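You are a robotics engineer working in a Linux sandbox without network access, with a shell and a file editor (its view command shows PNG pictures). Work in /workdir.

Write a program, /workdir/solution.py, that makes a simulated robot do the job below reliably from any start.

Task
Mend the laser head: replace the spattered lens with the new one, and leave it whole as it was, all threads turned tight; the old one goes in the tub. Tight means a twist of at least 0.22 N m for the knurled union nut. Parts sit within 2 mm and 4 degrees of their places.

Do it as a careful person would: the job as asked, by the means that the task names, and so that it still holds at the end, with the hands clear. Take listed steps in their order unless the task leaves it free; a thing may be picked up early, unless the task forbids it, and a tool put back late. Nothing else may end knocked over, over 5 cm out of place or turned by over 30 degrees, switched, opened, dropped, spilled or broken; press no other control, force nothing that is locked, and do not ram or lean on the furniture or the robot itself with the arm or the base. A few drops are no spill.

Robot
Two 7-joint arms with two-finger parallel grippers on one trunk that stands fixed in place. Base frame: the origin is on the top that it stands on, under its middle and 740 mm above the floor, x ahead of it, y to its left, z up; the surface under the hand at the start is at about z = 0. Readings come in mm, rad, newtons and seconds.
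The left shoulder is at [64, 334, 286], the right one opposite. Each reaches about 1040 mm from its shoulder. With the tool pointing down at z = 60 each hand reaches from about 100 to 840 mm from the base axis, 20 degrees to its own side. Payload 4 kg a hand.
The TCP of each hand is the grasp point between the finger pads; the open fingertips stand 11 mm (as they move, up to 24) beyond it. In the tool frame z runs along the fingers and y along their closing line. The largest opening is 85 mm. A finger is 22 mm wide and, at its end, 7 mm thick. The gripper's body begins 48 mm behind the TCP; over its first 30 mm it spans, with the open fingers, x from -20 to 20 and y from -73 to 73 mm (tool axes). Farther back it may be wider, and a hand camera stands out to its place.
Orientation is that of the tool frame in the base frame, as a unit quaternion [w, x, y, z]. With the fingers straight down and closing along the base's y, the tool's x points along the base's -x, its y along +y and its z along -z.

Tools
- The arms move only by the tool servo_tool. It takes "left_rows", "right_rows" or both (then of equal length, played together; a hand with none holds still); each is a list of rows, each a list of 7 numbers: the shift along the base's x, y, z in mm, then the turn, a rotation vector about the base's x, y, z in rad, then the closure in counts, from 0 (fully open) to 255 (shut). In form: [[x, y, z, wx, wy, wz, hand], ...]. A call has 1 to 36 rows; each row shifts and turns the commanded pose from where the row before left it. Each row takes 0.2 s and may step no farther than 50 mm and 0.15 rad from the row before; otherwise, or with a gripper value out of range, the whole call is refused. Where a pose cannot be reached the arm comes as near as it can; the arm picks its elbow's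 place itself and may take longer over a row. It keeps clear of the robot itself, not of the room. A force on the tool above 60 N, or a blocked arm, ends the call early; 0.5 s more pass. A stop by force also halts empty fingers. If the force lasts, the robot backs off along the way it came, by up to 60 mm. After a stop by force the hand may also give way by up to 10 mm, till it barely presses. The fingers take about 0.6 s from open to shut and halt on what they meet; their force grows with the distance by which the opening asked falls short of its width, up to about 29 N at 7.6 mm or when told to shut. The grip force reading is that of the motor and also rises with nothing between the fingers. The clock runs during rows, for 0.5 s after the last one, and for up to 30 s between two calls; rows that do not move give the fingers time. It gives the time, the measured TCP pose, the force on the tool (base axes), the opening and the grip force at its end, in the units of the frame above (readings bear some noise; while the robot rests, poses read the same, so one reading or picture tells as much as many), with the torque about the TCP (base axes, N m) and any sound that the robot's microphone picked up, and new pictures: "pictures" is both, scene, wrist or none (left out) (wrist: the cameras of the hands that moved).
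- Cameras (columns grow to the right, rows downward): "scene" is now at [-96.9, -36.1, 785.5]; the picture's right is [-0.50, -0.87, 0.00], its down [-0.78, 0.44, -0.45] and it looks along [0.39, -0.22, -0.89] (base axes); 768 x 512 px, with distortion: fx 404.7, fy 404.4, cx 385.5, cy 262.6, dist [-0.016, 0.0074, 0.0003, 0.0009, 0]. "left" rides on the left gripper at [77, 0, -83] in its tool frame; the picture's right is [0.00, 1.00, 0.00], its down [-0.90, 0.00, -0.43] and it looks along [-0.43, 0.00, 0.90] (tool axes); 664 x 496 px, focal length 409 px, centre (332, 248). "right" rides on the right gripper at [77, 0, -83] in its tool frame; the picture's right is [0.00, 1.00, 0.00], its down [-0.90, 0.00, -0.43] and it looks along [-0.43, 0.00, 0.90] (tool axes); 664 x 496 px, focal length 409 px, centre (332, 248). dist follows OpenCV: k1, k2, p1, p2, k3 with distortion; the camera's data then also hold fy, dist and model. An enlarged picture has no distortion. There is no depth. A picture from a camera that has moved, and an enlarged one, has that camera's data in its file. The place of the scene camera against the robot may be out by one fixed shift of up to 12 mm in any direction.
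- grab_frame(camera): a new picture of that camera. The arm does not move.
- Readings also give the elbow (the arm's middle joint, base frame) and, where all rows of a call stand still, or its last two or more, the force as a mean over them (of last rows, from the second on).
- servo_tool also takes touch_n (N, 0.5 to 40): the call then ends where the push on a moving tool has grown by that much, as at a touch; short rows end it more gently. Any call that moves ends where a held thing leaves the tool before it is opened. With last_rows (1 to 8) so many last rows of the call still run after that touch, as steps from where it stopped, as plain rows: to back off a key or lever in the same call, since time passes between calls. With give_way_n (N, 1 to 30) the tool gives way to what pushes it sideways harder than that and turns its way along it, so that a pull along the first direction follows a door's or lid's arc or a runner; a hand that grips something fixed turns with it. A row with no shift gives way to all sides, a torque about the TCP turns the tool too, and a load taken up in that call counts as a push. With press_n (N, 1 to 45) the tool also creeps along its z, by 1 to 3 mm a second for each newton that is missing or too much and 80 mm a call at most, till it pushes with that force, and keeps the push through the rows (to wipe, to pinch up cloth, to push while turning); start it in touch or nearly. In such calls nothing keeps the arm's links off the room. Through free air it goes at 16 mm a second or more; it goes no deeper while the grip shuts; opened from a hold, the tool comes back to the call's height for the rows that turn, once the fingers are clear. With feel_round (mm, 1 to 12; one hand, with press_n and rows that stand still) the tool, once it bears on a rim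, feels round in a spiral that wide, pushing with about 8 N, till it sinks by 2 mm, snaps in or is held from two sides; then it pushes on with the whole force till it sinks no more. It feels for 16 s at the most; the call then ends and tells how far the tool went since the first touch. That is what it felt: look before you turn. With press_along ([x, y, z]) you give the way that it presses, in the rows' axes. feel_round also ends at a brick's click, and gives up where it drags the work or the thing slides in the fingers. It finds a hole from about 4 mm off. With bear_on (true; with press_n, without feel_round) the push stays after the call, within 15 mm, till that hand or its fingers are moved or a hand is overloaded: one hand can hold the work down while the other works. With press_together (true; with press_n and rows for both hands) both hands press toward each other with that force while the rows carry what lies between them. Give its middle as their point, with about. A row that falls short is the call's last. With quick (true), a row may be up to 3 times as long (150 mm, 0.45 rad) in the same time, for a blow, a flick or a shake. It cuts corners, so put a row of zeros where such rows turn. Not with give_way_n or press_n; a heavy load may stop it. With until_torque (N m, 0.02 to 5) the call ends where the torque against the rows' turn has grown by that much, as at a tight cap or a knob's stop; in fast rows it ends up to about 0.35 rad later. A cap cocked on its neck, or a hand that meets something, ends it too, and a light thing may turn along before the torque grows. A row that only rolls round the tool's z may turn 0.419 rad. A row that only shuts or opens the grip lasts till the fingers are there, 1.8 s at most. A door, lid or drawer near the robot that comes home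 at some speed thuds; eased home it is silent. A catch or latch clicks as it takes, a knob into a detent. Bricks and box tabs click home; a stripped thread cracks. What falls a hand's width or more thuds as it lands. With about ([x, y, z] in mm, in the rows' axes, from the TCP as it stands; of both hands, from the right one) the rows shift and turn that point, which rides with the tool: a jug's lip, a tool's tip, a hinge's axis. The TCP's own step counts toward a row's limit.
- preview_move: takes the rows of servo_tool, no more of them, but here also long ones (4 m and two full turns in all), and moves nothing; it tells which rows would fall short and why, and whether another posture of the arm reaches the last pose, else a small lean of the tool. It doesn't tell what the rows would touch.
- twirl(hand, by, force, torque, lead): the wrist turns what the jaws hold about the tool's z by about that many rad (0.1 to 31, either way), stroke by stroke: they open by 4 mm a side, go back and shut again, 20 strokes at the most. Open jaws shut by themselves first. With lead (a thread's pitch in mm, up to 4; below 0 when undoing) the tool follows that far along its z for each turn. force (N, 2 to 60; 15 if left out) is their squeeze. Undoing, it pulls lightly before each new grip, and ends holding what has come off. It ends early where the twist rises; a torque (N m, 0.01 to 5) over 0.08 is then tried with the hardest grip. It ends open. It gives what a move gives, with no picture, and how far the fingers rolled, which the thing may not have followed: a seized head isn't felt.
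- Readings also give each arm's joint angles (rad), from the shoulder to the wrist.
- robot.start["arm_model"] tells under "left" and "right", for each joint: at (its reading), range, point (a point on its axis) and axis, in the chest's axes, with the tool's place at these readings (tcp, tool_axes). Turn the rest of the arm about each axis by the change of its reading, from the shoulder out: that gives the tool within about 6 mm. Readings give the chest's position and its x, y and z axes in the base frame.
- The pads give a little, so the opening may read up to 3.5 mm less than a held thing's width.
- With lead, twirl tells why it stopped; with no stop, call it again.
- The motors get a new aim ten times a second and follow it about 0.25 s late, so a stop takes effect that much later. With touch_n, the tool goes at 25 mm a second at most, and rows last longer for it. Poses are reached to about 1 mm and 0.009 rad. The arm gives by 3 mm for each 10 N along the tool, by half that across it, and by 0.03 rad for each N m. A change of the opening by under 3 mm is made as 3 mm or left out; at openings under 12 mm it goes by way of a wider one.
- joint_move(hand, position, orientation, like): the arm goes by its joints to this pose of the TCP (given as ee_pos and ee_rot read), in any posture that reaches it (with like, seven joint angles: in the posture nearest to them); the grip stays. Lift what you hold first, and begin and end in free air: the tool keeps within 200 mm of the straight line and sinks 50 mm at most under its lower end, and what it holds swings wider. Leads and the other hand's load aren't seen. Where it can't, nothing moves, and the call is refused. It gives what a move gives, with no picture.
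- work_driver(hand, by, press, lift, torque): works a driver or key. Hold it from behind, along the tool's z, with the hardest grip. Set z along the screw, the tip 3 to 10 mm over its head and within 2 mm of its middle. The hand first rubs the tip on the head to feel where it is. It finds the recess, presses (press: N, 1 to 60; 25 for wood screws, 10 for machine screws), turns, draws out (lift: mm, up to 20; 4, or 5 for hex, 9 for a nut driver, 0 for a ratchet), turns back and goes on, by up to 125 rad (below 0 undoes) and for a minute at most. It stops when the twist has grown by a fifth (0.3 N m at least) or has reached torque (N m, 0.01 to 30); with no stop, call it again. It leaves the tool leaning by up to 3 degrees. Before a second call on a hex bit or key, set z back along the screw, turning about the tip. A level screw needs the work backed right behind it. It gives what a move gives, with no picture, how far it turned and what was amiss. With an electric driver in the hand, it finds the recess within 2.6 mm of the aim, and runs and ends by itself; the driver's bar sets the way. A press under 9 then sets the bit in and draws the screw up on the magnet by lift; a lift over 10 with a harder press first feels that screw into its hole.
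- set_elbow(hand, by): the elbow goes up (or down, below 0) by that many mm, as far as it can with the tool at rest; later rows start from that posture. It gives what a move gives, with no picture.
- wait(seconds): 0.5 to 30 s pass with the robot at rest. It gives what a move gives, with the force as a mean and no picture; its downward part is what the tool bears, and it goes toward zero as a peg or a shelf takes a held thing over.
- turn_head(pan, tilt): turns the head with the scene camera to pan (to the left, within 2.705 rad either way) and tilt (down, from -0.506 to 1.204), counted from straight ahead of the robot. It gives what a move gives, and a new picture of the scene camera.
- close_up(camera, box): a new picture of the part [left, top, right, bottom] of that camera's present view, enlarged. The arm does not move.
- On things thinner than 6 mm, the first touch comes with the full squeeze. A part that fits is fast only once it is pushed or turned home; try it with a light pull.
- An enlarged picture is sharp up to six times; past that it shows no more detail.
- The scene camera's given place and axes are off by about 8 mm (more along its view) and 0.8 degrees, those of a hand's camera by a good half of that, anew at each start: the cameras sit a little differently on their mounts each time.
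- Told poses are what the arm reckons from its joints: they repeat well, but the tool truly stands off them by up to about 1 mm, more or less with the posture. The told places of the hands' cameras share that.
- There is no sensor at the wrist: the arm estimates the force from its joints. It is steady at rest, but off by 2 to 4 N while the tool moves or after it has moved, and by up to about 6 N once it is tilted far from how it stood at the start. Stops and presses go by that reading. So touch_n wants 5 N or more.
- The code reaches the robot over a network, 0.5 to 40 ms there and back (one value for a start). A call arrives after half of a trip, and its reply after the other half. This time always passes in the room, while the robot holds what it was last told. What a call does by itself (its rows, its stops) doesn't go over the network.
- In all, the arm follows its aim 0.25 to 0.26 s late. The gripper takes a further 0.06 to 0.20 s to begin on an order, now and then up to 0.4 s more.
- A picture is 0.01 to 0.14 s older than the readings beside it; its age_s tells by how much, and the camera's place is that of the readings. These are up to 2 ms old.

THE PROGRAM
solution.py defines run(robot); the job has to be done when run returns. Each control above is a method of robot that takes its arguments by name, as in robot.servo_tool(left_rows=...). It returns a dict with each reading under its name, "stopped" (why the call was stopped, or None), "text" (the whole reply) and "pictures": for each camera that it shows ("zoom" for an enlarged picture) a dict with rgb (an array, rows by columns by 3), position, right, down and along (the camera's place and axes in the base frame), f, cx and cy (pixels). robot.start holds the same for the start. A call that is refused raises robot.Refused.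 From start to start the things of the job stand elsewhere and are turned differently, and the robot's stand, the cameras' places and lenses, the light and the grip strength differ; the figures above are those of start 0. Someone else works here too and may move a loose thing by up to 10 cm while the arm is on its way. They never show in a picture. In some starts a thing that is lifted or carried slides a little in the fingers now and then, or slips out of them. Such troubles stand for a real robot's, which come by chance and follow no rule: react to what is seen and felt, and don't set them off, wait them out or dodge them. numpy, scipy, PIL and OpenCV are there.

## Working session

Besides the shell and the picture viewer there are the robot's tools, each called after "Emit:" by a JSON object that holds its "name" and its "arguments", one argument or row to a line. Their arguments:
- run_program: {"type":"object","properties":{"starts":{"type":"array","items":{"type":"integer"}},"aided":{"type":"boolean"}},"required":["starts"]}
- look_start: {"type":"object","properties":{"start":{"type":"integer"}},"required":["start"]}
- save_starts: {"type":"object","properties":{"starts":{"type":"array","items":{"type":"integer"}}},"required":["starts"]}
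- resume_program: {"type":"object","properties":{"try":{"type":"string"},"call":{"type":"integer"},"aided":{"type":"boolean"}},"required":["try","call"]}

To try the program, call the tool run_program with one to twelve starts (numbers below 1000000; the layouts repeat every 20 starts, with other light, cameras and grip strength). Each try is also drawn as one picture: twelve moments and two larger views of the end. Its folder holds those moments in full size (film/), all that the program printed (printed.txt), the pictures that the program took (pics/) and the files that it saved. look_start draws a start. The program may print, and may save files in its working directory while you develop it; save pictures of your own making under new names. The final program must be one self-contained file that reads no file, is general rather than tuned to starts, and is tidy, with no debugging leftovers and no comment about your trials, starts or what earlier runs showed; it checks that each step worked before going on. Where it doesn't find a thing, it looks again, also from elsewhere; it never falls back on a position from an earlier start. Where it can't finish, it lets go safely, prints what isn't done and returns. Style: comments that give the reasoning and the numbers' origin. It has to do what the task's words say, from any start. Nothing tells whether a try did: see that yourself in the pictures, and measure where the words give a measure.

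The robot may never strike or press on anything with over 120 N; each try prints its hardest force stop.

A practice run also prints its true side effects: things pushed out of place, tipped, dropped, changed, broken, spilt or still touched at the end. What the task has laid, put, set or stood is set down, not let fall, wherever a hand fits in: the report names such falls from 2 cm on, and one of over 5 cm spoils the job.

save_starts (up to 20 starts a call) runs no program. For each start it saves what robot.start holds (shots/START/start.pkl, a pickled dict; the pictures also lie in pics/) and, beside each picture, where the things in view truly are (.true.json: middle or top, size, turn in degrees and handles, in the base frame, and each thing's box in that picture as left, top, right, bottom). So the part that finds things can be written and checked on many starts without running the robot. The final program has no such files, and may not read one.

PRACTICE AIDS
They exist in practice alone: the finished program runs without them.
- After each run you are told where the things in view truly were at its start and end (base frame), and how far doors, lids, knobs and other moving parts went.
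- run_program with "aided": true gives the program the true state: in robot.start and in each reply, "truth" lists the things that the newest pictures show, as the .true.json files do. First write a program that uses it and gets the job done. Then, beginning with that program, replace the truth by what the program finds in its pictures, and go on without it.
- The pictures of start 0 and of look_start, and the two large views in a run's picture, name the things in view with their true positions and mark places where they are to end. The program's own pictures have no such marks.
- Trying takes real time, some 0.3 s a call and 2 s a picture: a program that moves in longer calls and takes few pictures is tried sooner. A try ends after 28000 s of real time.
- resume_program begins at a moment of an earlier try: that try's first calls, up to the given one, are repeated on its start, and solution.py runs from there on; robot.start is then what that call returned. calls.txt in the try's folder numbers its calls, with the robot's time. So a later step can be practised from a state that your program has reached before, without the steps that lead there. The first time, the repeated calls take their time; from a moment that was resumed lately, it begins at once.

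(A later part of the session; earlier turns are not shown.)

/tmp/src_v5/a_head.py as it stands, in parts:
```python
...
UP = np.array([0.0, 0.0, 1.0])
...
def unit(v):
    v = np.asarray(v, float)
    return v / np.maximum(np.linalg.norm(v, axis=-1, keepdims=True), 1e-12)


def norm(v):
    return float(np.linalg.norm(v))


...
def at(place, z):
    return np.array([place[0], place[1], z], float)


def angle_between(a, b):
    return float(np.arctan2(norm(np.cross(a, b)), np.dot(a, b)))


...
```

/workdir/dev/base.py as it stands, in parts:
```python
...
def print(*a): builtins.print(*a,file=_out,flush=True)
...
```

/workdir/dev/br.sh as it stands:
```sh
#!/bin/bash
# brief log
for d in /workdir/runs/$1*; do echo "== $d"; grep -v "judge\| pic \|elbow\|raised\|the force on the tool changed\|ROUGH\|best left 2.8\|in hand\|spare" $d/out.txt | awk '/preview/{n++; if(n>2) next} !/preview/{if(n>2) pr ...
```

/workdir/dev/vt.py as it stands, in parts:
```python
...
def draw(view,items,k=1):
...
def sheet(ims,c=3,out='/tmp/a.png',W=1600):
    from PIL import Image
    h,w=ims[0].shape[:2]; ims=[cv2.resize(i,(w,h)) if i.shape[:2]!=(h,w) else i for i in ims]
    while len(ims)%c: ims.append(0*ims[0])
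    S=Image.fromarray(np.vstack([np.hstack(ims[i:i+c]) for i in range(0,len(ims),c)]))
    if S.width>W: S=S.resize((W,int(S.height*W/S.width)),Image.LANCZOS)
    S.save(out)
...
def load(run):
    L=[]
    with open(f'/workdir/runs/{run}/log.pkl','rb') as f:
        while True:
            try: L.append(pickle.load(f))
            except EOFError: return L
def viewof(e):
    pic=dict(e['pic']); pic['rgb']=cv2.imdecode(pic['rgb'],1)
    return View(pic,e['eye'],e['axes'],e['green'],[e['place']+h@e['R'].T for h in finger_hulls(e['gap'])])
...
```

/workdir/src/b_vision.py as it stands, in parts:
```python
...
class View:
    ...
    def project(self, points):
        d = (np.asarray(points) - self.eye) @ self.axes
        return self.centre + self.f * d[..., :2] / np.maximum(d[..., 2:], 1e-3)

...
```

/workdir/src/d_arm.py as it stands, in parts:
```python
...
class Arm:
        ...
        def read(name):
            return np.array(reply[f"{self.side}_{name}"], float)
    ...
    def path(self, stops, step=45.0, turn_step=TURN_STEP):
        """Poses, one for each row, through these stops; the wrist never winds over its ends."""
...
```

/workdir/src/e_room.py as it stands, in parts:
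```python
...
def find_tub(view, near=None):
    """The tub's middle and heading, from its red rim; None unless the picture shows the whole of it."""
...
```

Emit:
{"name": "run_program", "arguments": {
  "starts": [20,21,22,23,24,26,27,28,29,32,34,37],
  "aided": true
}}

```text
start 20: the program ran to its end; ended at 998 s after 613 calls; force stops 0; side effects: none; picture: runs/058_start20/film.png
truly, at the start (base frame, mm): new lens middle [458.0, -84.0, 8.0], turned 133.0 degrees; welding nozzle middle [275.0, -100.0, 150.0], turned -90.0 degrees; knurled union nut middle [275.0, -100.0, 114.0], turned -90.0 degrees; used tub top [275.0, -285.0, 4.0], turned -90.0 degrees; laser head leaflet middle [618.0, -176.0, 133.0], turned -92.0 degrees; tub middle [275.0, -285.0, 16.0], turned -90.0 degrees; optics pad middle [270.0, 70.0, 3.0], turned -90.0 degrees
truly, at the end (base frame, mm): welding nozzle middle [275.0, -101.0, 150.0], turned -159.0 degrees; knurled union nut middle [275.0, -100.0, 114.0], turned -71.0 degrees; spattered lens middle [275.0, -285.0, 12.0], turned -53.0 degrees; used tub top [275.0, -285.0, 4.0], turned -90.0 degrees
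Once more, as the left arm finds no way there.
Looking for it, as the union nut slipped out of the fingers.
Looking for it, as the spattered lens slipped out of the fingers.
Looking for it, as the new lens slipped out of the fingers.
Looking for it, as the nozzle slipped out of the fingers.
Once more, as the tub seemed to have been moved.
The laser head is mended.

start 21: the program ran to its end; ended at 911 s after 558 calls; force stops 0; side effects: head nozzle was dropped, not set down; union nut was dropped, not set down; picture: runs/058_start21/film.png
truly, at the start (base frame, mm): new lens middle [216.0, 90.0, 13.0], turned -174.0 degrees; welding nozzle middle [275.0, 50.0, 150.0], turned -90.0 degrees; knurled union nut middle [275.0, 50.0, 114.0], turned -90.0 degrees; used tub top [275.0, -135.0, 4.0], turned -90.0 degrees; tub middle [275.0, -135.0, 16.0], turned -90.0 degrees; laser head leaflet middle [574.0, 91.0, 133.0], turned -76.0 degrees; optics pad middle [270.0, 220.0, 3.0], turned -90.0 degrees
truly, at the end (base frame, mm): welding nozzle middle [275.0, 49.0, 150.0], turned 128.0 degrees; knurled union nut middle [275.0, 50.0, 114.0], turned 38.0 degrees; spattered lens middle [277.0, -135.0, 12.0], turned -8.0 degrees; used tub top [275.0, -135.0, 4.0], turned -90.0 degrees
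Looking for it, as the union nut slipped out of the fingers.
Looking for it, as the nozzle slipped out of the fingers.
Looking for it, as the spattered lens slipped out of the fingers.
Looking for it, as the nozzle slipped out of the fingers.
Looking for it, as the nozzle slipped out of the fingers.
Once more, as the fingers met something on their way to the nozzle.
Once more, as the nozzle is not where it should be.
The laser head is mended.

start 22: the program ran to its end; ended at 770 s after 488 calls; force stops 0; side effects: none; picture: runs/058_start22/film.png
truly, at the start (base frame, mm): new lens middle [196.0, 91.0, 8.0], turned 169.0 degrees; welding nozzle middle [275.0, 50.0, 150.0], turned -90.0 degrees; knurled union nut middle [275.0, 50.0, 114.0], turned -90.0 degrees; used tub top [275.0, -135.0, 4.0], turned -90.0 degrees; tub middle [275.0, -135.0, 16.0], turned -90.0 degrees; laser head leaflet middle [608.0, 76.0, 133.0], turned -109.0 degrees
truly, at the end (base frame, mm): welding nozzle middle [275.0, 49.0, 150.0], turned 53.0 degrees; knurled union nut middle [275.0, 50.0, 114.0], turned 49.0 degrees; spattered lens middle [276.0, -135.0, 12.0], turned -76.0 degrees; used tub top [275.0, -135.0, 4.0], turned -90.0 degrees
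Looking for it, as the union nut slipped out of the fingers.
Looking for it, as the nozzle slipped out of the fingers.
Looking for it, as the spattered lens slipped out of the fingers.
Looking for it, as the new lens slipped out of the fingers.
The laser head is mended.

start 23: the program ran to its end; ended at 1619 s after 959 calls; force stops 0; side effects: head nozzle was dropped, not set down; picture: runs/058_start23/film.png
truly, at the start (base frame, mm): new lens middle [198.0, 261.0, 14.0], turned -21.0 degrees; welding nozzle middle [275.0, 100.0, 150.0], turned -90.0 degrees; knurled union nut middle [275.0, 100.0, 114.0], turned -90.0 degrees; used tub top [275.0, -85.0, 4.0], turned -90.0 degrees; laser head leaflet middle [486.0, 160.0, 133.0], turned -86.0 degrees
truly, at the end (base frame, mm): new lens middle [275.0, 100.0, 107.0], turned -27.0 degrees; welding nozzle middle [289.0, -40.0, 18.0], turned 173.0 degrees; knurled union nut middle [380.0, -200.0, 18.0], turned -70.0 degrees; spattered lens middle [243.0, -21.0, 12.0], turned 100.0 degrees; used tub top [264.0, -46.0, 4.0], turned -83.0 degrees
Looking for it, as the nozzle slipped out of the fingers.
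Looking for it, as the nozzle slipped out of the fingers.
Once more, as the tub seemed to have been moved.
Once more, as the tub seemed to have been moved.
Once more, as the tub seemed to have been moved.
Once more, as the tub seemed to have been moved.
Once more, as the tub seemed to have been moved.
Once more, as the tub seemed to have been moved.
Once more, as the tub seemed to have been moved.
Once more, as the tub seemed to have been moved.
Looking for it, as the nozzle slipped out of the fingers.
Once more, as no grip had room at the nozzle.
Once more, as the spattered lens seemed to have been moved.
Once more, as no grip had room at the nozzle.
Once more, as no grip had room at the nozzle.
Once more, as no grip had room at the nozzle.
Once more, as no grip had room at the spattered lens.
Once more, as no grip had room at the nozzle.
Once more, as no grip had room at the spattered lens.
Once more, as no grip had room at the nozzle.
Once more, as the tub seemed to have been moved.
Once more, as no grip had room at the nozzle.
Once more, as no grip had room at the spattered lens.
Once more, as no grip had room at the nozzle.
Once more, as no grip had room at the spattered lens.
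Once more, as no grip had room at the nozzle.
Once more, as no grip had room at the spattered lens.
Once more, as no grip had room at the nozzle.
Once more, as no grip had room at the spattered lens.
Once more, as no grip had room at the nozzle.
Once more, as no grip had room at the spattered lens.
Stopping, as too much went wrong.
Not done: the nozzle is not in its place on the head; the union nut is not in its place on the head; the union nut is not tight.

start 24: the program ran to its end; ended at 779 s after 522 calls; force stops 0; side effects: cover glass old was dropped, not set down; picture: runs/058_start24/film.png
truly, at the start (base frame, mm): new lens middle [157.0, 242.0, 11.0], turned -123.0 degrees; welding nozzle middle [275.0, 50.0, 150.0], turned -90.0 degrees; knurled union nut middle [275.0, 50.0, 114.0], turned -90.0 degrees; used tub top [275.0, -135.0, 4.0], turned -90.0 degrees; laser head leaflet middle [557.0, 70.0, 133.0], turned -106.0 degrees; tub middle [275.0, -135.0, 16.0], turned -90.0 degrees; optics pad middle [202.0, 202.0, 3.0], turned -68.0 degrees
truly, at the end (base frame, mm): welding nozzle middle [275.0, 50.0, 150.0], turned -80.0 degrees; knurled union nut middle [275.0, 50.0, 114.0], turned 51.0 degrees; spattered lens middle [278.0, -134.0, 12.0], turned -169.0 degrees; used tub top [275.0, -135.0, 4.0], turned -90.0 degrees
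Looking for it, as the spattered lens slipped out of the fingers.
Looking for it, as the spattered lens slipped out of the fingers.
Looking for it, as the new lens slipped out of the fingers.
Looking for it, as the new lens slipped out of the fingers.
The laser head is mended.

start 26: the program ran to its end; ended at 1672 s after 1064 calls; force stops 0; side effects: none; picture: runs/058_start26/film.png
truly, at the start (base frame, mm): new lens middle [132.0, 145.0, 8.0], turned -140.0 degrees; welding nozzle middle [225.0, 50.0, 150.0], turned -90.0 degrees; knurled union nut middle [225.0, 50.0, 114.0], turned -90.0 degrees; used tub top [225.0, -135.0, 4.0], turned -90.0 degrees; laser head leaflet middle [442.0, 131.0, 133.0], turned -105.0 degrees; tub middle [225.0, -135.0, 16.0], turned -90.0 degrees
truly, at the end (base frame, mm): welding nozzle middle [225.0, 49.0, 150.0], turned -29.0 degrees; knurled union nut middle [225.0, 50.0, 114.0], turned 66.0 degrees; spattered lens middle [227.0, -134.0, 12.0], turned -61.0 degrees; used tub top [225.0, -135.0, 4.0], turned -90.0 degrees
Looking for it, as the union nut slipped out of the fingers.
Looking for it, as the nozzle slipped out of the fingers.
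Looking for it, as the new lens slipped out of the fingers.
Looking for it, as the nozzle slipped out of the fingers.
Once more, as no grip had room at the nozzle.
Once more, as no grip had room at the nozzle.
Once more, as no grip had room at the nozzle.
Once more, as no grip had room at the nozzle.
Once more, as no grip had room at the nozzle.
Once more, as no grip had room at the nozzle.
Once more, as no grip had room at the nozzle.
Once more, as no grip had room at the nozzle.
Once more, as no grip had room at the nozzle.
Once more, as no grip had room at the nozzle.
Once more, as no grip had room at the nozzle.
Once more, as no grip had room at the nozzle.
Once more, as no grip had room at the nozzle.
Once more, as no grip had room at the nozzle.
Once more, as no grip had room at the nozzle.
Once more, as no grip had room at the nozzle.
Once more, as no grip had room at the nozzle.
Once more, as no grip had room at the nozzle.
Once more, as no grip had room at the nozzle.
Once more, as no grip had room at the nozzle.
Once more, as the left arm did not get where it should.
The laser head is mended.

start 27: the program ran to its end; ended at 885 s after 487 calls; force stops 0; side effects: union nut on the floor; picture: runs/058_start27/film.png
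truly, at the start (base frame, mm): new lens middle [88.0, 59.0, 8.0], turned 79.0 degrees; welding nozzle middle [225.0, 100.0, 150.0], turned -90.0 degrees; knurled union nut middle [225.0, 100.0, 114.0], turned -90.0 degrees; used tub top [225.0, -85.0, 4.0], turned -90.0 degrees; laser head leaflet middle [428.0, 220.0, 133.0], turned -95.0 degrees
truly, at the end (base frame, mm): new lens middle [88.0, 59.0, 8.0], turned 79.0 degrees; welding nozzle middle [225.0, 100.0, 150.0], turned -90.0 degrees; spattered lens middle [225.0, 100.0, 107.0], turned -90.0 degrees; used tub top [224.0, -85.0, 4.0], turned -91.0 degrees
Looking for it, as the union nut slipped out of the fingers.
Stopping, as the union nut was not found.
Not done: the new lens is not in its place on the head; the union nut is not in its place on the head; the union nut is not tight; the spattered lens is not set down in the tub.

start 28: the program ran to its end; ended at 739 s after 484 calls; force stops 0; side effects: none; picture: runs/058_start28/film.png
truly, at the start (base frame, mm): new lens middle [84.0, 176.0, 8.0], turned 100.0 degrees; welding nozzle middle [175.0, 0.0, 150.0], turned -90.0 degrees; knurled union nut middle [175.0, 0.0, 114.0], turned -90.0 degrees; used tub top [175.0, -185.0, 4.0], turned -90.0 degrees; laser head leaflet middle [421.0, 114.0, 133.0], turned -79.0 degrees
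truly, at the end (base frame, mm): welding nozzle middle [175.0, -1.0, 150.0], turned -78.0 degrees; knurled union nut middle [175.0, 0.0, 114.0], turned 84.0 degrees; spattered lens middle [175.0, -185.0, 12.0], turned 0.0 degrees; used tub top [175.0, -185.0, 4.0], turned -90.0 degrees
Looking for it, as the spattered lens slipped out of the fingers.
Looking for it, as the union nut slipped out of the fingers.
Looking for it, as the union nut slipped out of the fingers.
Looking for it, as the union nut slipped out of the fingers.
The laser head is mended.

start 29: the program ran to its end; ended at 704 s after 436 calls; force stops 0; side effects: none; picture: runs/058_start29/film.png
truly, at the start (base frame, mm): new lens middle [285.0, -34.0, 8.0], turned 55.0 degrees; welding nozzle middle [275.0, 50.0, 150.0], turned -90.0 degrees; knurled union nut middle [275.0, 50.0, 114.0], turned -90.0 degrees; used tub top [275.0, -135.0, 4.0], turned -90.0 degrees; laser head leaflet middle [478.0, 21.0, 133.0], turned -92.0 degrees; optics pad middle [270.0, 220.0, 3.0], turned -90.0 degrees; tub middle [275.0, -135.0, 16.0], turned -90.0 degrees
truly, at the end (base frame, mm): welding nozzle middle [276.0, 50.0, 150.0], turned -138.0 degrees; knurled union nut middle [275.0, 50.0, 114.0], turned 56.0 degrees; spattered lens middle [277.0, -134.0, 12.0], turned -53.0 degrees; used tub top [275.0, -135.0, 4.0], turned -90.0 degrees
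Looking for it, as the nozzle slipped out of the fingers.
Once more, as the new lens is not where it should be.
The laser head is mended.

start 32: the program ran to its end; ended at 926 s after 590 calls; force stops 0; side effects: none; picture: runs/058_start32/film.png
truly, at the start (base frame, mm): new lens middle [191.0, -19.0, 14.0], turned -151.0 degrees; welding nozzle middle [225.0, 50.0, 150.0], turned -90.0 degrees; knurled union nut middle [225.0, 50.0, 114.0], turned -90.0 degrees; used tub top [225.0, -135.0, 4.0], turned -90.0 degrees; laser head leaflet middle [421.0, 113.0, 133.0], turned -97.0 degrees; tub middle [225.0, -135.0, 16.0], turned -90.0 degrees
truly, at the end (base frame, mm): welding nozzle middle [225.0, 51.0, 150.0], turned 103.0 degrees; knurled union nut middle [225.0, 50.0, 114.0], turned 83.0 degrees; spattered lens middle [227.0, -135.0, 12.0], turned -60.0 degrees; used tub top [225.0, -135.0, 4.0], turned -90.0 degrees
Looking for it, as the new lens slipped out of the fingers.
Looking for it, as the nozzle slipped out of the fingers.
Once more, as no grip had room at the nozzle.
Once more, as no grip had room at the nozzle.
Looking for it, as the nozzle slipped out of the fingers.
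Once more, as the tub seemed to have been moved.
Looking for it, as the union nut slipped out of the fingers.
The laser head is mended.

start 34: the program ran to its end; ended at 844 s after 560 calls; force stops 0; side effects: cover glass old was dropped, not set down; picture: runs/058_start34/film.png
truly, at the start (base frame, mm): new lens middle [68.0, 97.0, 8.0], turned 42.0 degrees; welding nozzle middle [225.0, 100.0, 150.0], turned -90.0 degrees; knurled union nut middle [225.0, 100.0, 114.0], turned -90.0 degrees; used tub top [225.0, -85.0, 4.0], turned -90.0 degrees; laser head leaflet middle [502.0, 86.0, 133.0], turned -98.0 degrees; tub middle [225.0, -85.0, 16.0], turned -90.0 degrees; optics pad middle [220.0, 270.0, 3.0], turned -90.0 degrees
truly, at the end (base frame, mm): welding nozzle middle [225.0, 99.0, 150.0], turned -103.0 degrees; knurled union nut middle [225.0, 100.0, 114.0], turned -136.0 degrees; spattered lens middle [226.0, -85.0, 12.0], turned -44.0 degrees; used tub top [225.0, -85.0, 4.0], turned -90.0 degrees
Looking for it, as the union nut slipped out of the fingers.
Looking for it, as the spattered lens slipped out of the fingers.
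Looking for it, as the union nut slipped out of the fingers.
Looking for it, as the union nut slipped out of the fingers.
Once more, as the tub seemed to have been moved.
Looking for it, as the union nut slipped out of the fingers.
Looking for it, as the union nut slipped out of the fingers.
Once more, as the tub seemed to have been moved.
The laser head is mended.

start 37: the program ran to its end; ended at 740 s after 484 calls; force stops 0; side effects: cover glass old was dropped, not set down; picture: runs/058_start37/film.png
truly, at the start (base frame, mm): new lens middle [325.0, 207.0, 14.0], turned -29.0 degrees; welding nozzle middle [225.0, 50.0, 150.0], turned -90.0 degrees; knurled union nut middle [225.0, 50.0, 114.0], turned -90.0 degrees; used tub top [225.0, -135.0, 4.0], turned -90.0 degrees; laser head leaflet middle [573.0, -83.0, 133.0], turned -100.0 degrees; optics pad middle [297.0, 182.0, 3.0], turned -55.0 degrees; tub middle [225.0, -135.0, 16.0], turned -90.0 degrees
truly, at the end (base frame, mm): welding nozzle middle [225.0, 50.0, 150.0], turned -110.0 degrees; knurled union nut middle [225.0, 50.0, 114.0], turned -8.0 degrees; spattered lens middle [227.0, -135.0, 12.0], turned -39.0 degrees; used tub top [225.0, -135.0, 4.0], turned -90.0 degrees
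Looking for it, as the union nut slipped out of the fingers.
Looking for it, as the spattered lens slipped out of the fingers.
Looking for it, as the spattered lens slipped out of the fingers.
Looking for it, as the new lens slipped out of the fingers.
Looking for it, as the new lens slipped out of the fingers.
The laser head is mended.
```

```bash
cd /workdir; dev/br.sh 058_start21 170 | grep "ROUND\|SETBACK\|set down\|STEP\|drag\|on head\|SLIP\|thud\|MOVED\|tip" | cut -c1-170
```

```text
  95.0 #59 STEP load None ['spattered lens', 'nozzle', 'union nut'] [] right [ 1.6  0.5  0.9  1.7 -0.4  1.2 -2. ]
 133.2 #75 tip [275.4  49.3 144.4] [ 1.3 -0.6  0.7]
 270.8 #147 STEP load union nut ['spattered lens', 'nozzle'] [] left [ 0.5  0.2 -0.5  1.8  0.1  1.1  2.3]
 278.3 #152     heard: thud
 280.8 #154 ROUND dropped union nut at [367.04 184.68  44.17] -> [370. 185.  18.] 0
 280.8 #154 SLIP the union nut slipped out of the fingers [367.04 184.68  44.17]
 284.1 #156 STEP load None ['spattered lens', 'nozzle'] ['union nut'] left [ 0.4  0.3 -0.   2.1  0.   0.6  0.1]
 300.1 #168 STEP load None ['spattered lens', 'nozzle'] [] left [ 0.2  0.4 -0.3  2.1  0.2  0.7  0.7]
 314.8 #176 STEP load nozzle ['spattered lens'] [] left [ 0.6  0.3 -0.4  2.   0.2  0.9 -0. ]
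 321.9 #181     heard: thud
 324.4 #183 ROUND dropped nozzle at [406.32 -54.79  45.39] -> [401.  20.  14.] 100
 324.4 #183 SLIP the nozzle slipped out of the fingers [406.32 -54.79  45.39]
 327.8 #185 STEP load None ['spattered lens'] ['nozzle'] left [ 0.6  0.7 -0.3  1.5  0.3  1.   0. ]
 342.1 #197 STEP load None ['spattered lens'] [] left [ 0.4  0.6 -0.5  1.7  0.4  0.9  0.5]
 355.6 #205 STEP load spattered lens [] [] left [ 0.6  0.4 -0.4  2.   0.2  0.8 -0.1]
 357.7 #207     heard: thud
 360.2 #209 ROUND dropped spattered lens at [ 274.34 -104.76  144.62] -> [276. -43.   8.] 0
 360.2 #209 SLIP the spattered lens slipped out of the fingers [ 274.34 -104.76  144.62]
 363.4 #211 STEP load None [] ['spattered lens'] left [ 0.9  0.5 -0.3  1.5  0.2  1.1 -0.8]
 377.1 #223 STEP load None [] [] left [ 0.6  0.6 -0.6  1.8  0.4  0.9  0.4]
 392.0 #233 STEP load spattered lens [] [] left [ 0.7  0.7 -0.4  1.9  0.5  0.6 -0.1]
 404.6 #245 set down spattered lens [ 276. -135.    4.] [-0. -0.  1.] -0.13
 406.9 #248 STEP load None [] [] left [ 1.   0.7 -0.2  1.6  0.2  0.8 -0.8]
 418.3 #258 STEP load new lens [] [] left [ 1.8  0.5  0.5  2.5  0.8  0.1 -1.6]
 426.9 #267 on head new lens 0.1 [-0.4 -0.3  1.6]
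 428.9 #271 STEP load None ['new lens'] [] left [ 0.8  0.3 -0.1  2.   0.1  0.8 -0. ]
 443.2 #281 STEP load nozzle ['new lens'] [] left [-0.5  1.3 -1.   2.2 -0.1 -0.2  1.7]
 455.7 #288 ROUND dropped nozzle at [406.98 -28.12 127.01] -> [403.  37.  14.] 100
 455.7 #288 SLIP the nozzle slipped out of the fingers [406.98 -28.12 127.01]
 459.0 #290 STEP load None ['new lens'] ['nozzle'] left [ 0.3  0.4 -0.   2.2  1.9 -0.7 -0.9]
 490.3 #305 STEP load None ['new lens'] [] left [ 0.4  0.6 -0.5  1.7  0.4  0.9  0.5]
 505.8 #315 STEP load nozzle ['new lens'] [] left [-0.5  1.3 -0.9  2.3  0.4 -0.3  1.2]
 514.1 #320     heard: thud
 514.1 #320 SLIP the nozzle slipped out of the fingers [411.51 -12.92 124.62]
 517.4 #322 STEP load None ['new lens'] ['nozzle'] left [ 0.1  0.4 -0.2  2.2  1.9 -0.6 -0.9]
 552.5 #337 STEP load None ['new lens'] [] left [ 0.3  0.6 -0.5  1.8  0.4  0.9  0.5]
 565.3 #345 SETBACK the fingers met something on their way to the nozzle
 572.4 #348 STEP load None ['new lens'] [] left [-0.2  0.9 -0.2  2.3  1.6 -0.8  0.1]
 608.5 #361 STEP load nozzle ['new lens'] [] left [ 0.6  0.7 -0.1  1.9  0.1  0.6  0.7]
 622.1 #371 set down nozzle [406.18 -95.39  20.68] [-0.    0.99 -0.17] -0.82
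 624.5 #374 STEP load None ['new lens'] [] left [ 0.8  0.7 -0.1  1.5  0.1  0.9  0.6]
 642.6 #384 STEP load nozzle ['new lens'] [] left [ 0.3  0.8 -0.2  2.1 -1.7  0.5 -0.4]
 663.4 #394 set down nozzle [406. -54.   0.] [ 0. -0.  1.] -4.31
 665.8 #397 SETBACK the nozzle is not where it should be
 669.6 #399 STEP load None ['new lens'] ['nozzle', 'nozzle'] left [ 0.4  0.8  0.5  2.2 -1.6  1.4  3. ]
 692.4 #414 STEP load None ['new lens'] [] left [ 0.4  0.8 -0.7  1.5  0.6  1.1  0.4]
 707.9 #425 STEP load nozzle ['new lens'] [] left [ 0.7  0.7 -0.1  1.6  0.1  0.8 -0.1]
 716.5 #434 on head nozzle 0.02 [ 0.9 -1.3 -1. ]
 719.0 #438 STEP load None ['new lens', 'nozzle'] [] left [ 0.7  0.2 -0.2  1.9  0.1  1.  -0. ]
 732.4 #448 STEP load union nut ['new lens', 'nozzle'] [] left [ 0.4  0.5 -0.   2.2 -0.   0.5  0. ]
 749.7 #458 on head union nut -0.01 [ 1.9 -1.6  1.8]
 752.1 #461 STEP load None ['new lens', 'nozzle', 'union nut'] [] left [ 0.9  0.2 -0.1  2.   0.1  0.9 -2. ]
 760.8 #466 tip [275.6  49.1 144.2] [ 1.2 -0.3  2. ]
 900.8 #540 STEP load None ['new lens', 'nozzle', 'union nut'] [] left [1.  0.8 0.  1.4 0.1 1.6 0.2]
```

```bash
cd /workdir; dev/br.sh 058_start23 170 | grep "ROUND\|SETBACK\|set down\|STEP\|drag\|on head\|SLIP\|thud\|MOVED\|tub\|INSPECT" | cut -c1-170 | sed -n 8,75p
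```

```text
 301.8 #173 SLIP the nozzle slipped out of the fingers [296.71 147.52 144.76]
 302.8 #174 MOVED welding nozzle [291. 132. 148.] [339. 236.  14.] 100 hand [296.1 148.4 193.1]
 302.8 #174     heard: thud
 305.1 #175 MOVED welding nozzle [339. 236.  14.] [330. 241.  14.] 100 hand [295.8 147.9 193. ]
 305.1 #175 STEP load None ['spattered lens'] ['nozzle', 'spattered lens'] left [ 0.8  0.1  0.1  2.  -0.   1.   0.3]
 318.9 #187 INSPECT nozzle c [329.55 240.92  13.23] tilt 100.34 sure 0.7 ERR [-0.4 -0.1 -0.8] true tilt 100
 318.9 #187 STEP load None ['spattered lens'] ['spattered lens'] left [ 0.3  0.2 -0.   2.3  0.   0.6  0.8]
 335.5 #199 INSPECT spattered lens c [280.05 101.19 117.17] tilt 90.18 sure 0.92 ERR [0.1 0.2 0.2] true tilt 90
 335.5 #199 STEP load None ['spattered lens?'] [] left [ 0.5  0.2 -0.4  2.1  0.1  0.8  0.7]
 349.9 #207 STEP load spattered lens [] [] left [ 0.4  0.3 -0.5  2.1  0.2  0.8  1.1]
 353.8 #210 tub (array([277., -85.]), np.float64(1.5707963267948966))
 364.4 #219 set down spattered lens [283.51 -88.72  21.95] [-0.87  0.5   0.  ] 0.11
 366.5 #222 STEP load None [] [] left [ 1.   0.7 -0.1  1.7  0.1  0.7 -0.6]
 390.4 #235 STEP load new lens [] [] right [ 1.3  0.9 -0.   1.2  0.   1.  -0.1]
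 398.9 #244 on head new lens 0.09 [ 0.  -0.1  1. ]
 400.9 #248 STEP load None ['new lens'] [] right [ 1.1  0.5  0.   1.6 -0.   1.   0. ]
 421.5 #260 STEP load nozzle ['new lens'] [] left [ 0.5  0.5  0.3  2.4 -0.4  0.3 -1. ]
 436.2 #270 set down nozzle [311.85 258.61  20.68] [ 0.    0.99 -0.17] -0.23
 438.7 #273 STEP load None ['new lens'] [] left [ 0.1  0.3 -0.   2.4  0.   0.5  1.4]
 454.4 #283 STEP load nozzle ['new lens'] [] left [-0.3  0.8  0.4  2.3 -1.   1.   0.1]
 461.7 #288     heard: thud
 464.2 #290 ROUND dropped nozzle at [300.06 211.42 203.38] -> [311. 319.  14.] 100
 464.2 #290 SLIP the nozzle slipped out of the fingers [300.06 211.42 203.38]
 464.2 #290 STEP load None ['new lens'] ['nozzle'] left [-0.1  0.2  0.5  2.3 -0.7  1.2 -0.2]
 478.6 #302 INSPECT nozzle c [310.52 318.96  12.77] tilt 100.62 sure 0.72 ERR [-0.5 -0.  -1.2] true tilt 100
 478.6 #302 STEP load None ['new lens'] [] left [-0.1  0.2 -0.2  2.4  0.1  0.6  0.8]
 497.5 #312 STEP load nozzle ['new lens'] [] left [-0.5  0.8  0.2  2.3 -0.9  0.9  0. ]
 518.9 #325 set down nozzle [ 312. -296.    0.] [0. 0. 1.] -6.01
 521.4 #328 STEP load None ['new lens'] [] left [ 1.8  0.9  0.6  2.2 -0.  -0.8 -0.6]
 542.3 #336 SETBACK the tub seemed to have been moved
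 545.8 #338 STEP load None ['new lens'] [] left [-1.7 -1.1 -2.   0.6 -0.9  1.7  0.4]
 549.1 #342 SETBACK the tub seemed to have been moved
 556.2 #345 STEP load None ['new lens'] [] left [-1.8 -0.6 -2.7  1.7 -0.3  1.  -0.2]
 559.3 #349 SETBACK the tub seemed to have been moved
 562.7 #351 STEP load None ['new lens'] [] left [-1.8 -1.  -2.6  0.6 -0.5  1.5  0.3]
 566.0 #355 SETBACK the tub seemed to have been moved
 577.1 #360 STEP load None ['new lens'] [] left [-1.8  0.5 -1.5  1.2  0.6  1.8 -0.5]
 587.7 #365 SETBACK the tub seemed to have been moved
 591.2 #367 STEP load None ['new lens'] [] left [ 1.   1.1 -1.   0.6  0.8  1.6 -0.2]
 594.8 #371 SETBACK the tub seemed to have been moved
 601.7 #374 STEP load None ['new lens'] [] left [ 0.8  0.6 -0.4  1.7  0.3  1.  -0.8]
 605.0 #378 SETBACK the tub seemed to have been moved
 608.8 #380 STEP load None ['new lens'] [] left [ 1.1  1.  -0.5  0.7  0.4  1.5 -0.1]
 612.5 #384 SETBACK the tub seemed to have been moved
 621.6 #388 STEP load None ['new lens'] [] left [-0.4  0.2  0.7  1.3 -0.2  1.7  0.2]
 635.9 #398 STEP load nozzle ['new lens'] [] left [ 1.1  1.1 -0.4  0.8  0.4  1.2 -0.1]
 639.8 #401 MOVED spattered lens [280. -80.  22.] [259. -69.  12.] 180 hand [ 311.5 -292.9   68.5]
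 639.8 #401     heard: thud
 642.3 #403 ROUND dropped nozzle at [289.08 -40.81 145.14] -> [299. -79.  18.] 100
 642.3 #403 SLIP the nozzle slipped out of the fingers [289.08 -40.81 145.14]
 645.6 #405 STEP load None ['new lens'] ['nozzle'] left [ 0.7  0.4 -0.5  1.7  0.2  1.1 -0.2]
 666.9 #421 INSPECT nozzle c [299.55 -78.91  17.66] tilt 99.43 sure 0.68 ERR [ 0.6  0.1 -0.3] true tilt 100
 666.9 #421 STEP load None ['new lens'] [] left [ 0.4  0.9 -1.1  1.6  0.8  1.1  1.6]
 686.3 #428 drag nozzle False [55.  0.  0.] [ 301.4 -105.6   66.7] [-0.3 -0.3 -0.4] True
 689.6 #429 dragged [ 356.4 -105.9   42.1] [ 0.  -0.8 -0.8] 13.6
 691.1 #431 SETBACK no grip had room at the nozzle
 694.4 #433 STEP load None ['new lens'] ['nozzle'] left [ 1.1  1.   0.2  0.9 -0.   1.6  0.3]
 728.8 #453 INSPECT nozzle c [302.51 -78.86  16.91] tilt 100.26 sure 0.6 ERR [ 0.5  0.1 -1.1] true tilt 99
 728.8 #453 STEP load None ['new lens'] [] left [ 1.5  0.7  0.8  1.7 -0.5  1.  -1.8]
 742.1 #457 SETBACK the spattered lens seemed to have been moved
 748.4 #459 STEP load None ['new lens'] ['nozzle', 'spattered lens'] left [1.2 0.9 0.  1.1 0.2 1.5 0.6]
 769.9 #475 INSPECT nozzle c [302.5  -79.15  17.29] tilt 100.16 sure 0.66 ERR [ 0.5 -0.1 -0.7] true tilt 99
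 769.9 #475 STEP load None ['new lens'] ['spattered lens'] left [ 0.7  0.6 -0.5  1.7  0.4  0.9  2. ]
 796.8 #491 INSPECT spattered lens c [258.96 -69.05  11.56] tilt 179.84 sure 0.95 ERR [-0.  -0.1 -0.4] true tilt 180
 796.8 #491 STEP load None ['new lens'] [] left [ 0.9  0.5 -0.2  1.8  0.2  0.8  0.7]
 808.8 #497 drag nozzle False [55.  0.  0.] [302.6 -96.5  63. ] [-0.1  0.1  0.7] True
 812.1 #498 MOVED welding nozzle [302. -79.  18.] [287. -74.  18.] 99 hand [302.6 -96.5  63. ]
 812.1 #498 dragged [357.5 -96.   66. ] [-2.1  0.8 -0.2] 13.6
```

```bash
cd /workdir; grep -l "tub seemed" runs/0*/printed.txt | tr '\n' ' '; echo; grep -c "MOVED tub" runs/0{32,40,44,48}*/out.txt 2>/dev/null | grep -v ":0"; cat > /tmp/t23.py <<'EOF'
exec(open('/workdir/dev/vt.py').read())
import glob,os,re
ims=[]; R=[]
for d in sorted(glob.glob('/workdir/runs/05[678]_start*')+glob.glob('/workdir/runs/04[4]_start*')):
    run=os.path.basename(d)
    if not os.path.exists(d+'/log.pkl'): continue
    L=load(run); T=None
    for i,e in enumerate(L):
        t=[t for t in e['truth'] if t['name']=='used tub']
        if t: T=np.array(t[0].get('centre',t[0].get('top')))[:2]
        if e['head'] is None: continue
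        if T is None: T=e['head'][:2]+[0,-185]
        if e['tag'] in('look_about','locate_tub'):
            v=viewof(e); tub=find_tub(v,e['head'])
            if tub:
                err=tub[0]-T; ray=at(T,32)-v.eye; slant=np.degrees(angle_between(ray,-UP))
                R.append((run,i,e['tag'],norm(err),slant,np.dot(err,unit(ray[:2])),e['load']))
                if norm(err)>16 and len(ims)<9:
                    im=draw(v,[]); 
                    for c,col in ((tub[0],(255,255,0)),(T,(0,255,255))): cv2.circle(im,tuple(v.project(at(c,32)).astype(int)),5,col,-1)
                    ims.append(im); print(R[-1])
pickle.dump(R,open('/tmp/tubs.pkl','wb'))
A=np.array([r[3:6] for r in R])
for lo in range(0,70,10):
    m=(A[:,1]>=lo)&(A[:,1]<lo+10)
    if m.any(): print(lo,m.sum(),'median',np.median(A[m,0]).round(1),'max',A[m,0].max().round(1),'along',np.median(A[m,2]).round(1))
sheet(ims)
EOF
timeout 550 python3 /tmp/t23.py
```

```text
runs/023_start3/printed.txt runs/039_start7/printed.txt runs/048_start7/printed.txt runs/049_start18/printed.txt runs/056_start0/printed.txt runs/057_start13/printed.txt runs/058_start20/printed.txt runs/058_start23/printed.txt runs/058_start32/printed.txt runs/058_start34/printed.txt 
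('056_start0', 80, 'look_about', 39.05124837953327, np.float64(62.76849696710889), np.float64(-38.11244303636542), 'nozzle')
('056_start0', 83, 'look_about', 42.19007659956893, np.float64(63.32173828508523), np.float64(-41.604138358978), 'nozzle')
('056_start0', 97, 'look_about', 42.42640687119285, np.float64(61.418022379241975), np.float64(-41.12966107074265), 'union nut')
('056_start17', 63, 'look_about', 16.55294535724685, np.float64(48.39778771747313), np.float64(-15.90381541048051), None)
('056_start3', 47, 'look_about', 17.0, np.float64(57.938262417277926), np.float64(-16.953622340120972), None)
('057_start12', 53, 'look_about', 17.72004514666935, np.float64(54.09735008269223), np.float64(-17.23482130159579), None)
('057_start12', 59, 'look_about', 24.515301344262525, np.float64(53.7587534180264), np.float64(-24.132549257642683), None)
('057_start12', 65, 'look_about', 23.53720459187964, np.float64(54.21314822057225), np.float64(-23.257504566109695), None)
('057_start12', 71, 'look_about', 21.095023109728988, np.float64(52.72387697587192), np.float64(-20.79090111112928), None)
0 4 median 1.0 max 1.0 along -0.4
10 113 median 1.3 max 6.5 along -1.1
20 102 median 1.9 max 9.0 along -1.6
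30 27 median 5.1 max 12.1 along -4.9
40 32 median 9.5 max 16.6 along -9.3
50 24 median 14.1 max 36.1 along -14.1
60 7 median 36.2 max 42.4 along -35.9
```

View /tmp/a.png

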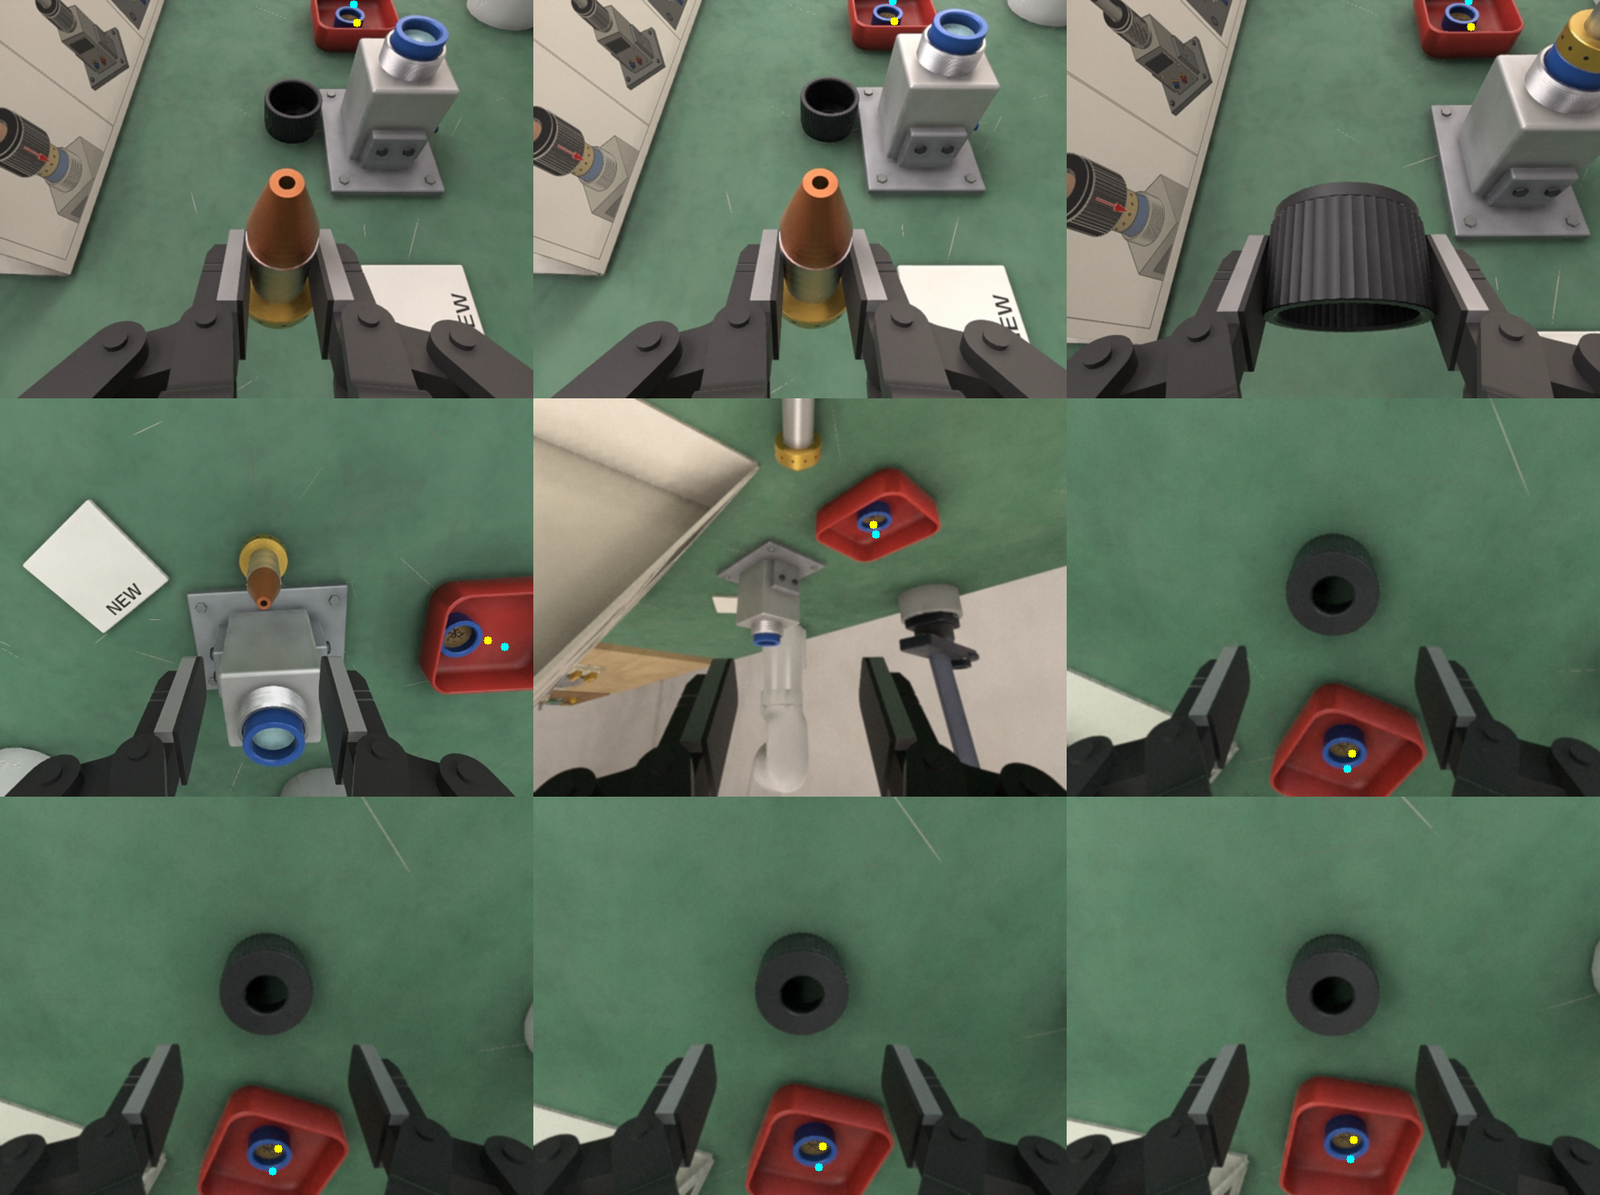

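```bash
cd /workdir; dev/br.sh 058_start26 170 | grep "ROUND\|set down\|drag\|INSPECT\|did not" | cut -c1-170 | sed -n 6,80p; dev/br.sh 058_start20 200 | grep -B8 -A4 "no way there" | cut -c1-220 | head -30
```

```text
 381.8 #231 ROUND dropped new lens at [187.33  88.19 122.67] -> [132. 142.   8.] 0
 405.6 #247 INSPECT new lens c [132.09 141.81   7.45] tilt 0.24 sure 0.96 ERR [ 0.1 -0.2 -0.5] true tilt 0
 467.3 #289 ROUND dropped nozzle at [238.98  -1.37 145.31] -> [317. -74.  14.] 100
 490.2 #307 INSPECT nozzle c [317.39 -74.55  13.46] tilt 100.47 sure 0.67 ERR [ 0.4 -0.6 -0.5] true tilt 100
 507.4 #319 INSPECT new lens c [225.32  49.84 106.68] tilt 0.48 sure 0.93 ERR [ 0.3 -0.2 -0.3] true tilt 0
 522.8 #325 drag nozzle False [ 17.68 -17.68   0.  ] [292.4 -68.2  61.1] [0.8 0.2 0. ] True
 524.7 #326 dragged [310.1 -86.5  55.9] [-0.2  0.1 -0.1] 13.7
 543.7 #342 INSPECT nozzle c [324.24 -82.33  14.2 ] tilt 100.43 sure 0.85 ERR [ 0.2 -0.3  0.2] true tilt 99
 557.0 #348 drag nozzle False [ 17.68 -17.68   0.  ] [299.4 -76.8  60.9] [ 0.7 -0.6  1.9] True
 557.8 #349 dragged [299.6 -76.1  61.3] [ 1.2 -0.5  3.4] 14.4
 578.6 #365 INSPECT nozzle c [325.6  -76.81  13.69] tilt 100.91 sure 0.68 ERR [ 0.6  0.2 -0.3] true tilt 100
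 592.4 #371 drag nozzle False [  6.47 -24.15   0.  ] [302.3 -81.9  60.9] [ 0.2 -1.4  2.7] True
 594.4 #372 dragged [ 308.4 -104.9   51.4] [0.9 2.  0.6] 13.7
 611.8 #388 INSPECT nozzle c [325.42 -77.98  13.58] tilt 100.72 sure 0.66 ERR [ 0.4  0.  -0.4] true tilt 100
 624.5 #394 drag nozzle False [  6.47 -24.15   0.  ] [318.1 -84.7  49.9] [1.1 0.4 1.3] True
 626.4 #395 dragged [ 324.6 -108.3   43.3] [0.  1.5 1.1] 13.7
 643.5 #411 INSPECT nozzle c [325.35 -81.74  13.46] tilt 99.23 sure 0.67 ERR [ 1.4  0.3 -0.5] true tilt 99
 655.8 #417 drag nozzle False [ 12.5  -21.65   0.  ] [309.6 -78.2  60.7] [1.5 0.8 0.9] True
 657.7 #418 dragged [322.  -99.6  55.1] [-0.4  0.4 -0.3] 13.7
 681.1 #435 INSPECT nozzle c [324.87 -86.13  13.57] tilt 100.55 sure 0.85 ERR [ 0.9 -0.1  0.6] true tilt 100
 693.1 #441 drag nozzle False [24.15 -6.47  0.  ] [315.4 -92.   53.8] [1.  0.9 1. ] True
 695.1 #442 dragged [338.7 -98.3  49.6] [-1.5 -0.6  3.9] 14.1
 716.5 #458 INSPECT nozzle c [324.85 -86.4   14.32] tilt 100.42 sure 0.86 ERR [ 0.9 -0.4  1.3] true tilt 100
 727.4 #464 drag nozzle False [24.15 -6.47  0.  ] [309.  -84.2  60.7] [0.8 0.4 1.7] True
 729.3 #465 dragged [332.1 -90.4  50.9] [-2.5  0.2  1.2] 13.7
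 749.3 #481 INSPECT nozzle c [324.98 -86.34  13.88] tilt 100.51 sure 0.84 ERR [ 1.  -0.3  0.9] true tilt 100
 761.2 #487 drag nozzle False [24.15 -6.47  0.  ] [320.5 -95.7  51.4] [ 0.9 -0.1  1.5] True
 763.1 #488 dragged [ 344.  -101.7   45.8] [-2.2 -1.   3.1] 14.1
 784.2 #504 INSPECT nozzle c [325.88 -84.77  13.04] tilt 100.48 sure 0.85 ERR [0.9 0.2 0. ] true tilt 100
 796.7 #510 drag nozzle False [24.15 -6.47  0.  ] [312.4 -91.8  58.1] [ 1.1 -1.4  1.3] True
 798.6 #511 dragged [336.2 -97.8  46.6] [-0.9 -0.8  0.7] 14.1
 817.7 #527 INSPECT nozzle c [325.79 -85.17  14.06] tilt 100.58 sure 0.87 ERR [ 0.8 -0.2  1.1] true tilt 100
 829.0 #533 drag nozzle False [24.15 -6.47  0.  ] [334.5 -95.4  50.7] [ 0.4 -0.7  0.7] True
 831.0 #534 dragged [ 358.4 -100.6   44. ] [-1.2  0.   0.2] 13.7
 852.3 #550 INSPECT nozzle c [327.12 -84.26  12.96] tilt 100.37 sure 0.86 ERR [ 0.1 -0.3 -0. ] true tilt 100
 864.0 #556 drag nozzle False [24.15 -6.47  0.  ] [327.5 -94.1  48.7] [0.5 0.1 2.6] True
 865.9 #557 dragged [ 351.6 -100.8   43.1] [-1.  -0.2  2.9] 14.1
 887.8 #574 INSPECT nozzle c [327.31 -84.37  13.54] tilt 100.54 sure 0.86 ERR [ 0.3 -0.4  0.5] true tilt 100
 902.6 #580 drag nozzle False [24.15 -6.47  0.  ] [305.6 -92.4  62.2] [-0.1 -0.8  1.5] True
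 904.6 #581 dragged [329.9 -98.6  54.3] [-1.1 -0.7 -0.5] 13.7
 923.9 #597 INSPECT nozzle c [327.77 -83.97  13.19] tilt 100.24 sure 0.87 ERR [0.8 0.  0.2] true tilt 100
 938.6 #603 drag nozzle False [  6.47 -24.15   0.  ] [313.3 -90.5  58.6] [-0.3 -0.9  1.1] True
 940.5 #604 dragged [ 319.6 -114.8   46. ] [1.2 0.8 1.6] 13.7
 962.2 #620 INSPECT nozzle c [327.62 -84.1   13.56] tilt 100.61 sure 0.88 ERR [ 0.6 -0.1  0.6] true tilt 100
 975.9 #626 drag nozzle False [  6.47 -24.15   0.  ] [329.6 -92.2  47.6] [ 0.7 -0.4  1.4] True
 977.8 #627 dragged [ 336.  -115.8   38.2] [ 0.7  2.1 -0.4] 14.1
1001.2 #643 INSPECT nozzle c [327.99 -84.19  13.57] tilt 100.26 sure 0.88 ERR [ 1.  -0.2  0.6] true tilt 100
1013.6 #649 drag nozzle False [ 21.65 -12.5    0.  ] [342.  -95.6  47.7] [ 0.3 -0.6  0.3] True
1015.5 #650 dragged [ 363.1 -108.7   37.2] [-0.8  0.3  0.2] 14.4
1036.2 #666 INSPECT nozzle c [328.09 -84.15  13.61] tilt 100.54 sure 0.87 ERR [ 0.1 -0.2  0.6] true tilt 100
1048.2 #672 drag nozzle False [ 21.65 -12.5    0.  ] [347.2 -94.9  44.9] [-0.3 -0.6  1.7] True
1050.2 #673 dragged [ 368.2 -107.1   35.6] [1.  0.8 0.4] 14.1
1085.1 #700 INSPECT nozzle c [328.19 -83.99  12.92] tilt 100.26 sure 0.86 ERR [ 0.2  0.  -0.1] true tilt 100
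1101.0 #707 drag nozzle False [  6.47 -24.15   0.  ] [339.  -92.7  43.2] [-0.1 -0.4  1.8] True
1102.9 #708 dragged [ 344.4 -118.3   41.6] [-1.   1.6  4.3] 14.4
1120.8 #724 INSPECT nozzle c [329.07 -92.05  13.17] tilt 99.56 sure 0.73 ERR [ 1.1 -0.1 -0.8] true tilt 100
1135.8 #730 drag nozzle False [24.15 -6.47  0.  ] [302.2 -95.   61.7] [ 0.5 -0.3 -0.2] True
1137.7 #731 dragged [326.2 -99.7  54.2] [-1.   0.4  0.4] 13.7
1160.0 #747 INSPECT nozzle c [336.45 -93.49  13.76] tilt 99.6 sure 0.73 ERR [ 0.5 -0.5 -0.2] true tilt 100
1174.5 #753 drag nozzle False [ -6.47 -24.15   0.  ] [310.5 -96.2  61.4] [0.3 0.4 0.1] True
1176.5 #754 dragged [ 305.9 -119.6   62.5] [3.7 2.  7.6] 14.4
1212.4 #774 INSPECT nozzle c [ 336.58 -104.7    13.44] tilt 100.41 sure 0.72 ERR [ 0.6  0.3 -0.6] true tilt 99
1225.9 #780 drag nozzle False [-12.5   21.65   0.  ] [ 310.8 -110.5   61.1] [0.2 0.3 0.5] True
1227.8 #781 dragged [299.7 -89.   62.4] [ 4.5 -0.1  8.3] 13.7
1249.0 #797 INSPECT nozzle c [335.82 -94.34  13.75] tilt 99.89 sure 0.71 ERR [ 0.8 -0.3 -0.3] true tilt 100
1263.0 #803 drag nozzle False [ -6.47 -24.15   0.  ] [ 316.8 -107.2   61. ] [ 0.5 -0.1  0.6] True
1265.0 #804 dragged [ 310.3 -131.5   54.2] [1.4 1.8 3. ] 14.1
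1266.6 #806 SETBACK the left arm did not get where it should
1304.0 #825 INSPECT nozzle c [337.29 -98.27  13.79] tilt 100.74 sure 0.72 ERR [ 0.3 -0.3 -0.2] true tilt 100
1341.7 #847 set down nozzle [309.73 246.61  20.68] [ 0.01  0.99 -0.17] -1.37
1378.9 #873 set down nozzle [ 306. -270.    0.] [0. 0. 1.] -1.9
1452.8 #926 set down union nut [309.91 305.5   26.7 ] [ 0.01 -1.    0.  ] -1.61
1484.3 #951 set down union nut [292. 230.   0.] [0. 0. 1.] 0.45
  46.5 #30 FIRST new lens c [458.74 -84.76   6.63] tilt 0.63 sure 0.94 ERR [ 0.7 -0.8 -1.4] true tilt 0
  90.5 #57 calib right [ 1.89 -0.57 -3.17] [-4.56 -2.27 -1.07] [275.05 -99.65   0.  ] 0.19 0.82
  90.5 #57 STEP load None ['spattered lens', 'nozzle', 'union nut'] [] right [ 0.7  0.1 -0.1  2.   0.   1.  -2.4]
  97.8 #61 best left 16.0 [ 274.98 -108.68  126.23] -0.33 [ 0.    0.56 -0.83] 27
 109.4 #65 close [ 274.9 -108.9  126.4] 53.8 [-2.8  1.4  3.3] [-0.37 -0.55 -0.34]
 116.3 #70    preview: left hand would fall short: row 1, 2 (row 1: joint 6 at its end (1 is at the shoulder); short by 36.0 mm and 0.017 rad; another posture of t
 116.3 #71    preview: left hand would fall short: row 1, 2 (row 1: joint 6 at its end (1 is at the shoulder); short by 64.0 mm and 0.0 rad; another posture of the
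   ( 4 previews)
 116.3 #73 SETBACK the left arm finds no way there
 119.7 #75 STEP load None ['spattered lens', 'nozzle', 'union nut?'] [] left [ 1.   1.1 -0.1  0.5 -0.   2.  -0.3]
 120.9 #77 best left 15.91 [ 281.14 -106.13  126.23] 0.24 [-0.4   0.4  -0.83] 27
 126.8 #81 close [ 281.4 -106.4  125.8] 53.8 [-0.9 -1.9  3.1] [-0.18 -0.47  0.01]
 147.0 #89 tip [ 275.4 -100.2  143.8] [-0.1 -0.5  2.6]
```

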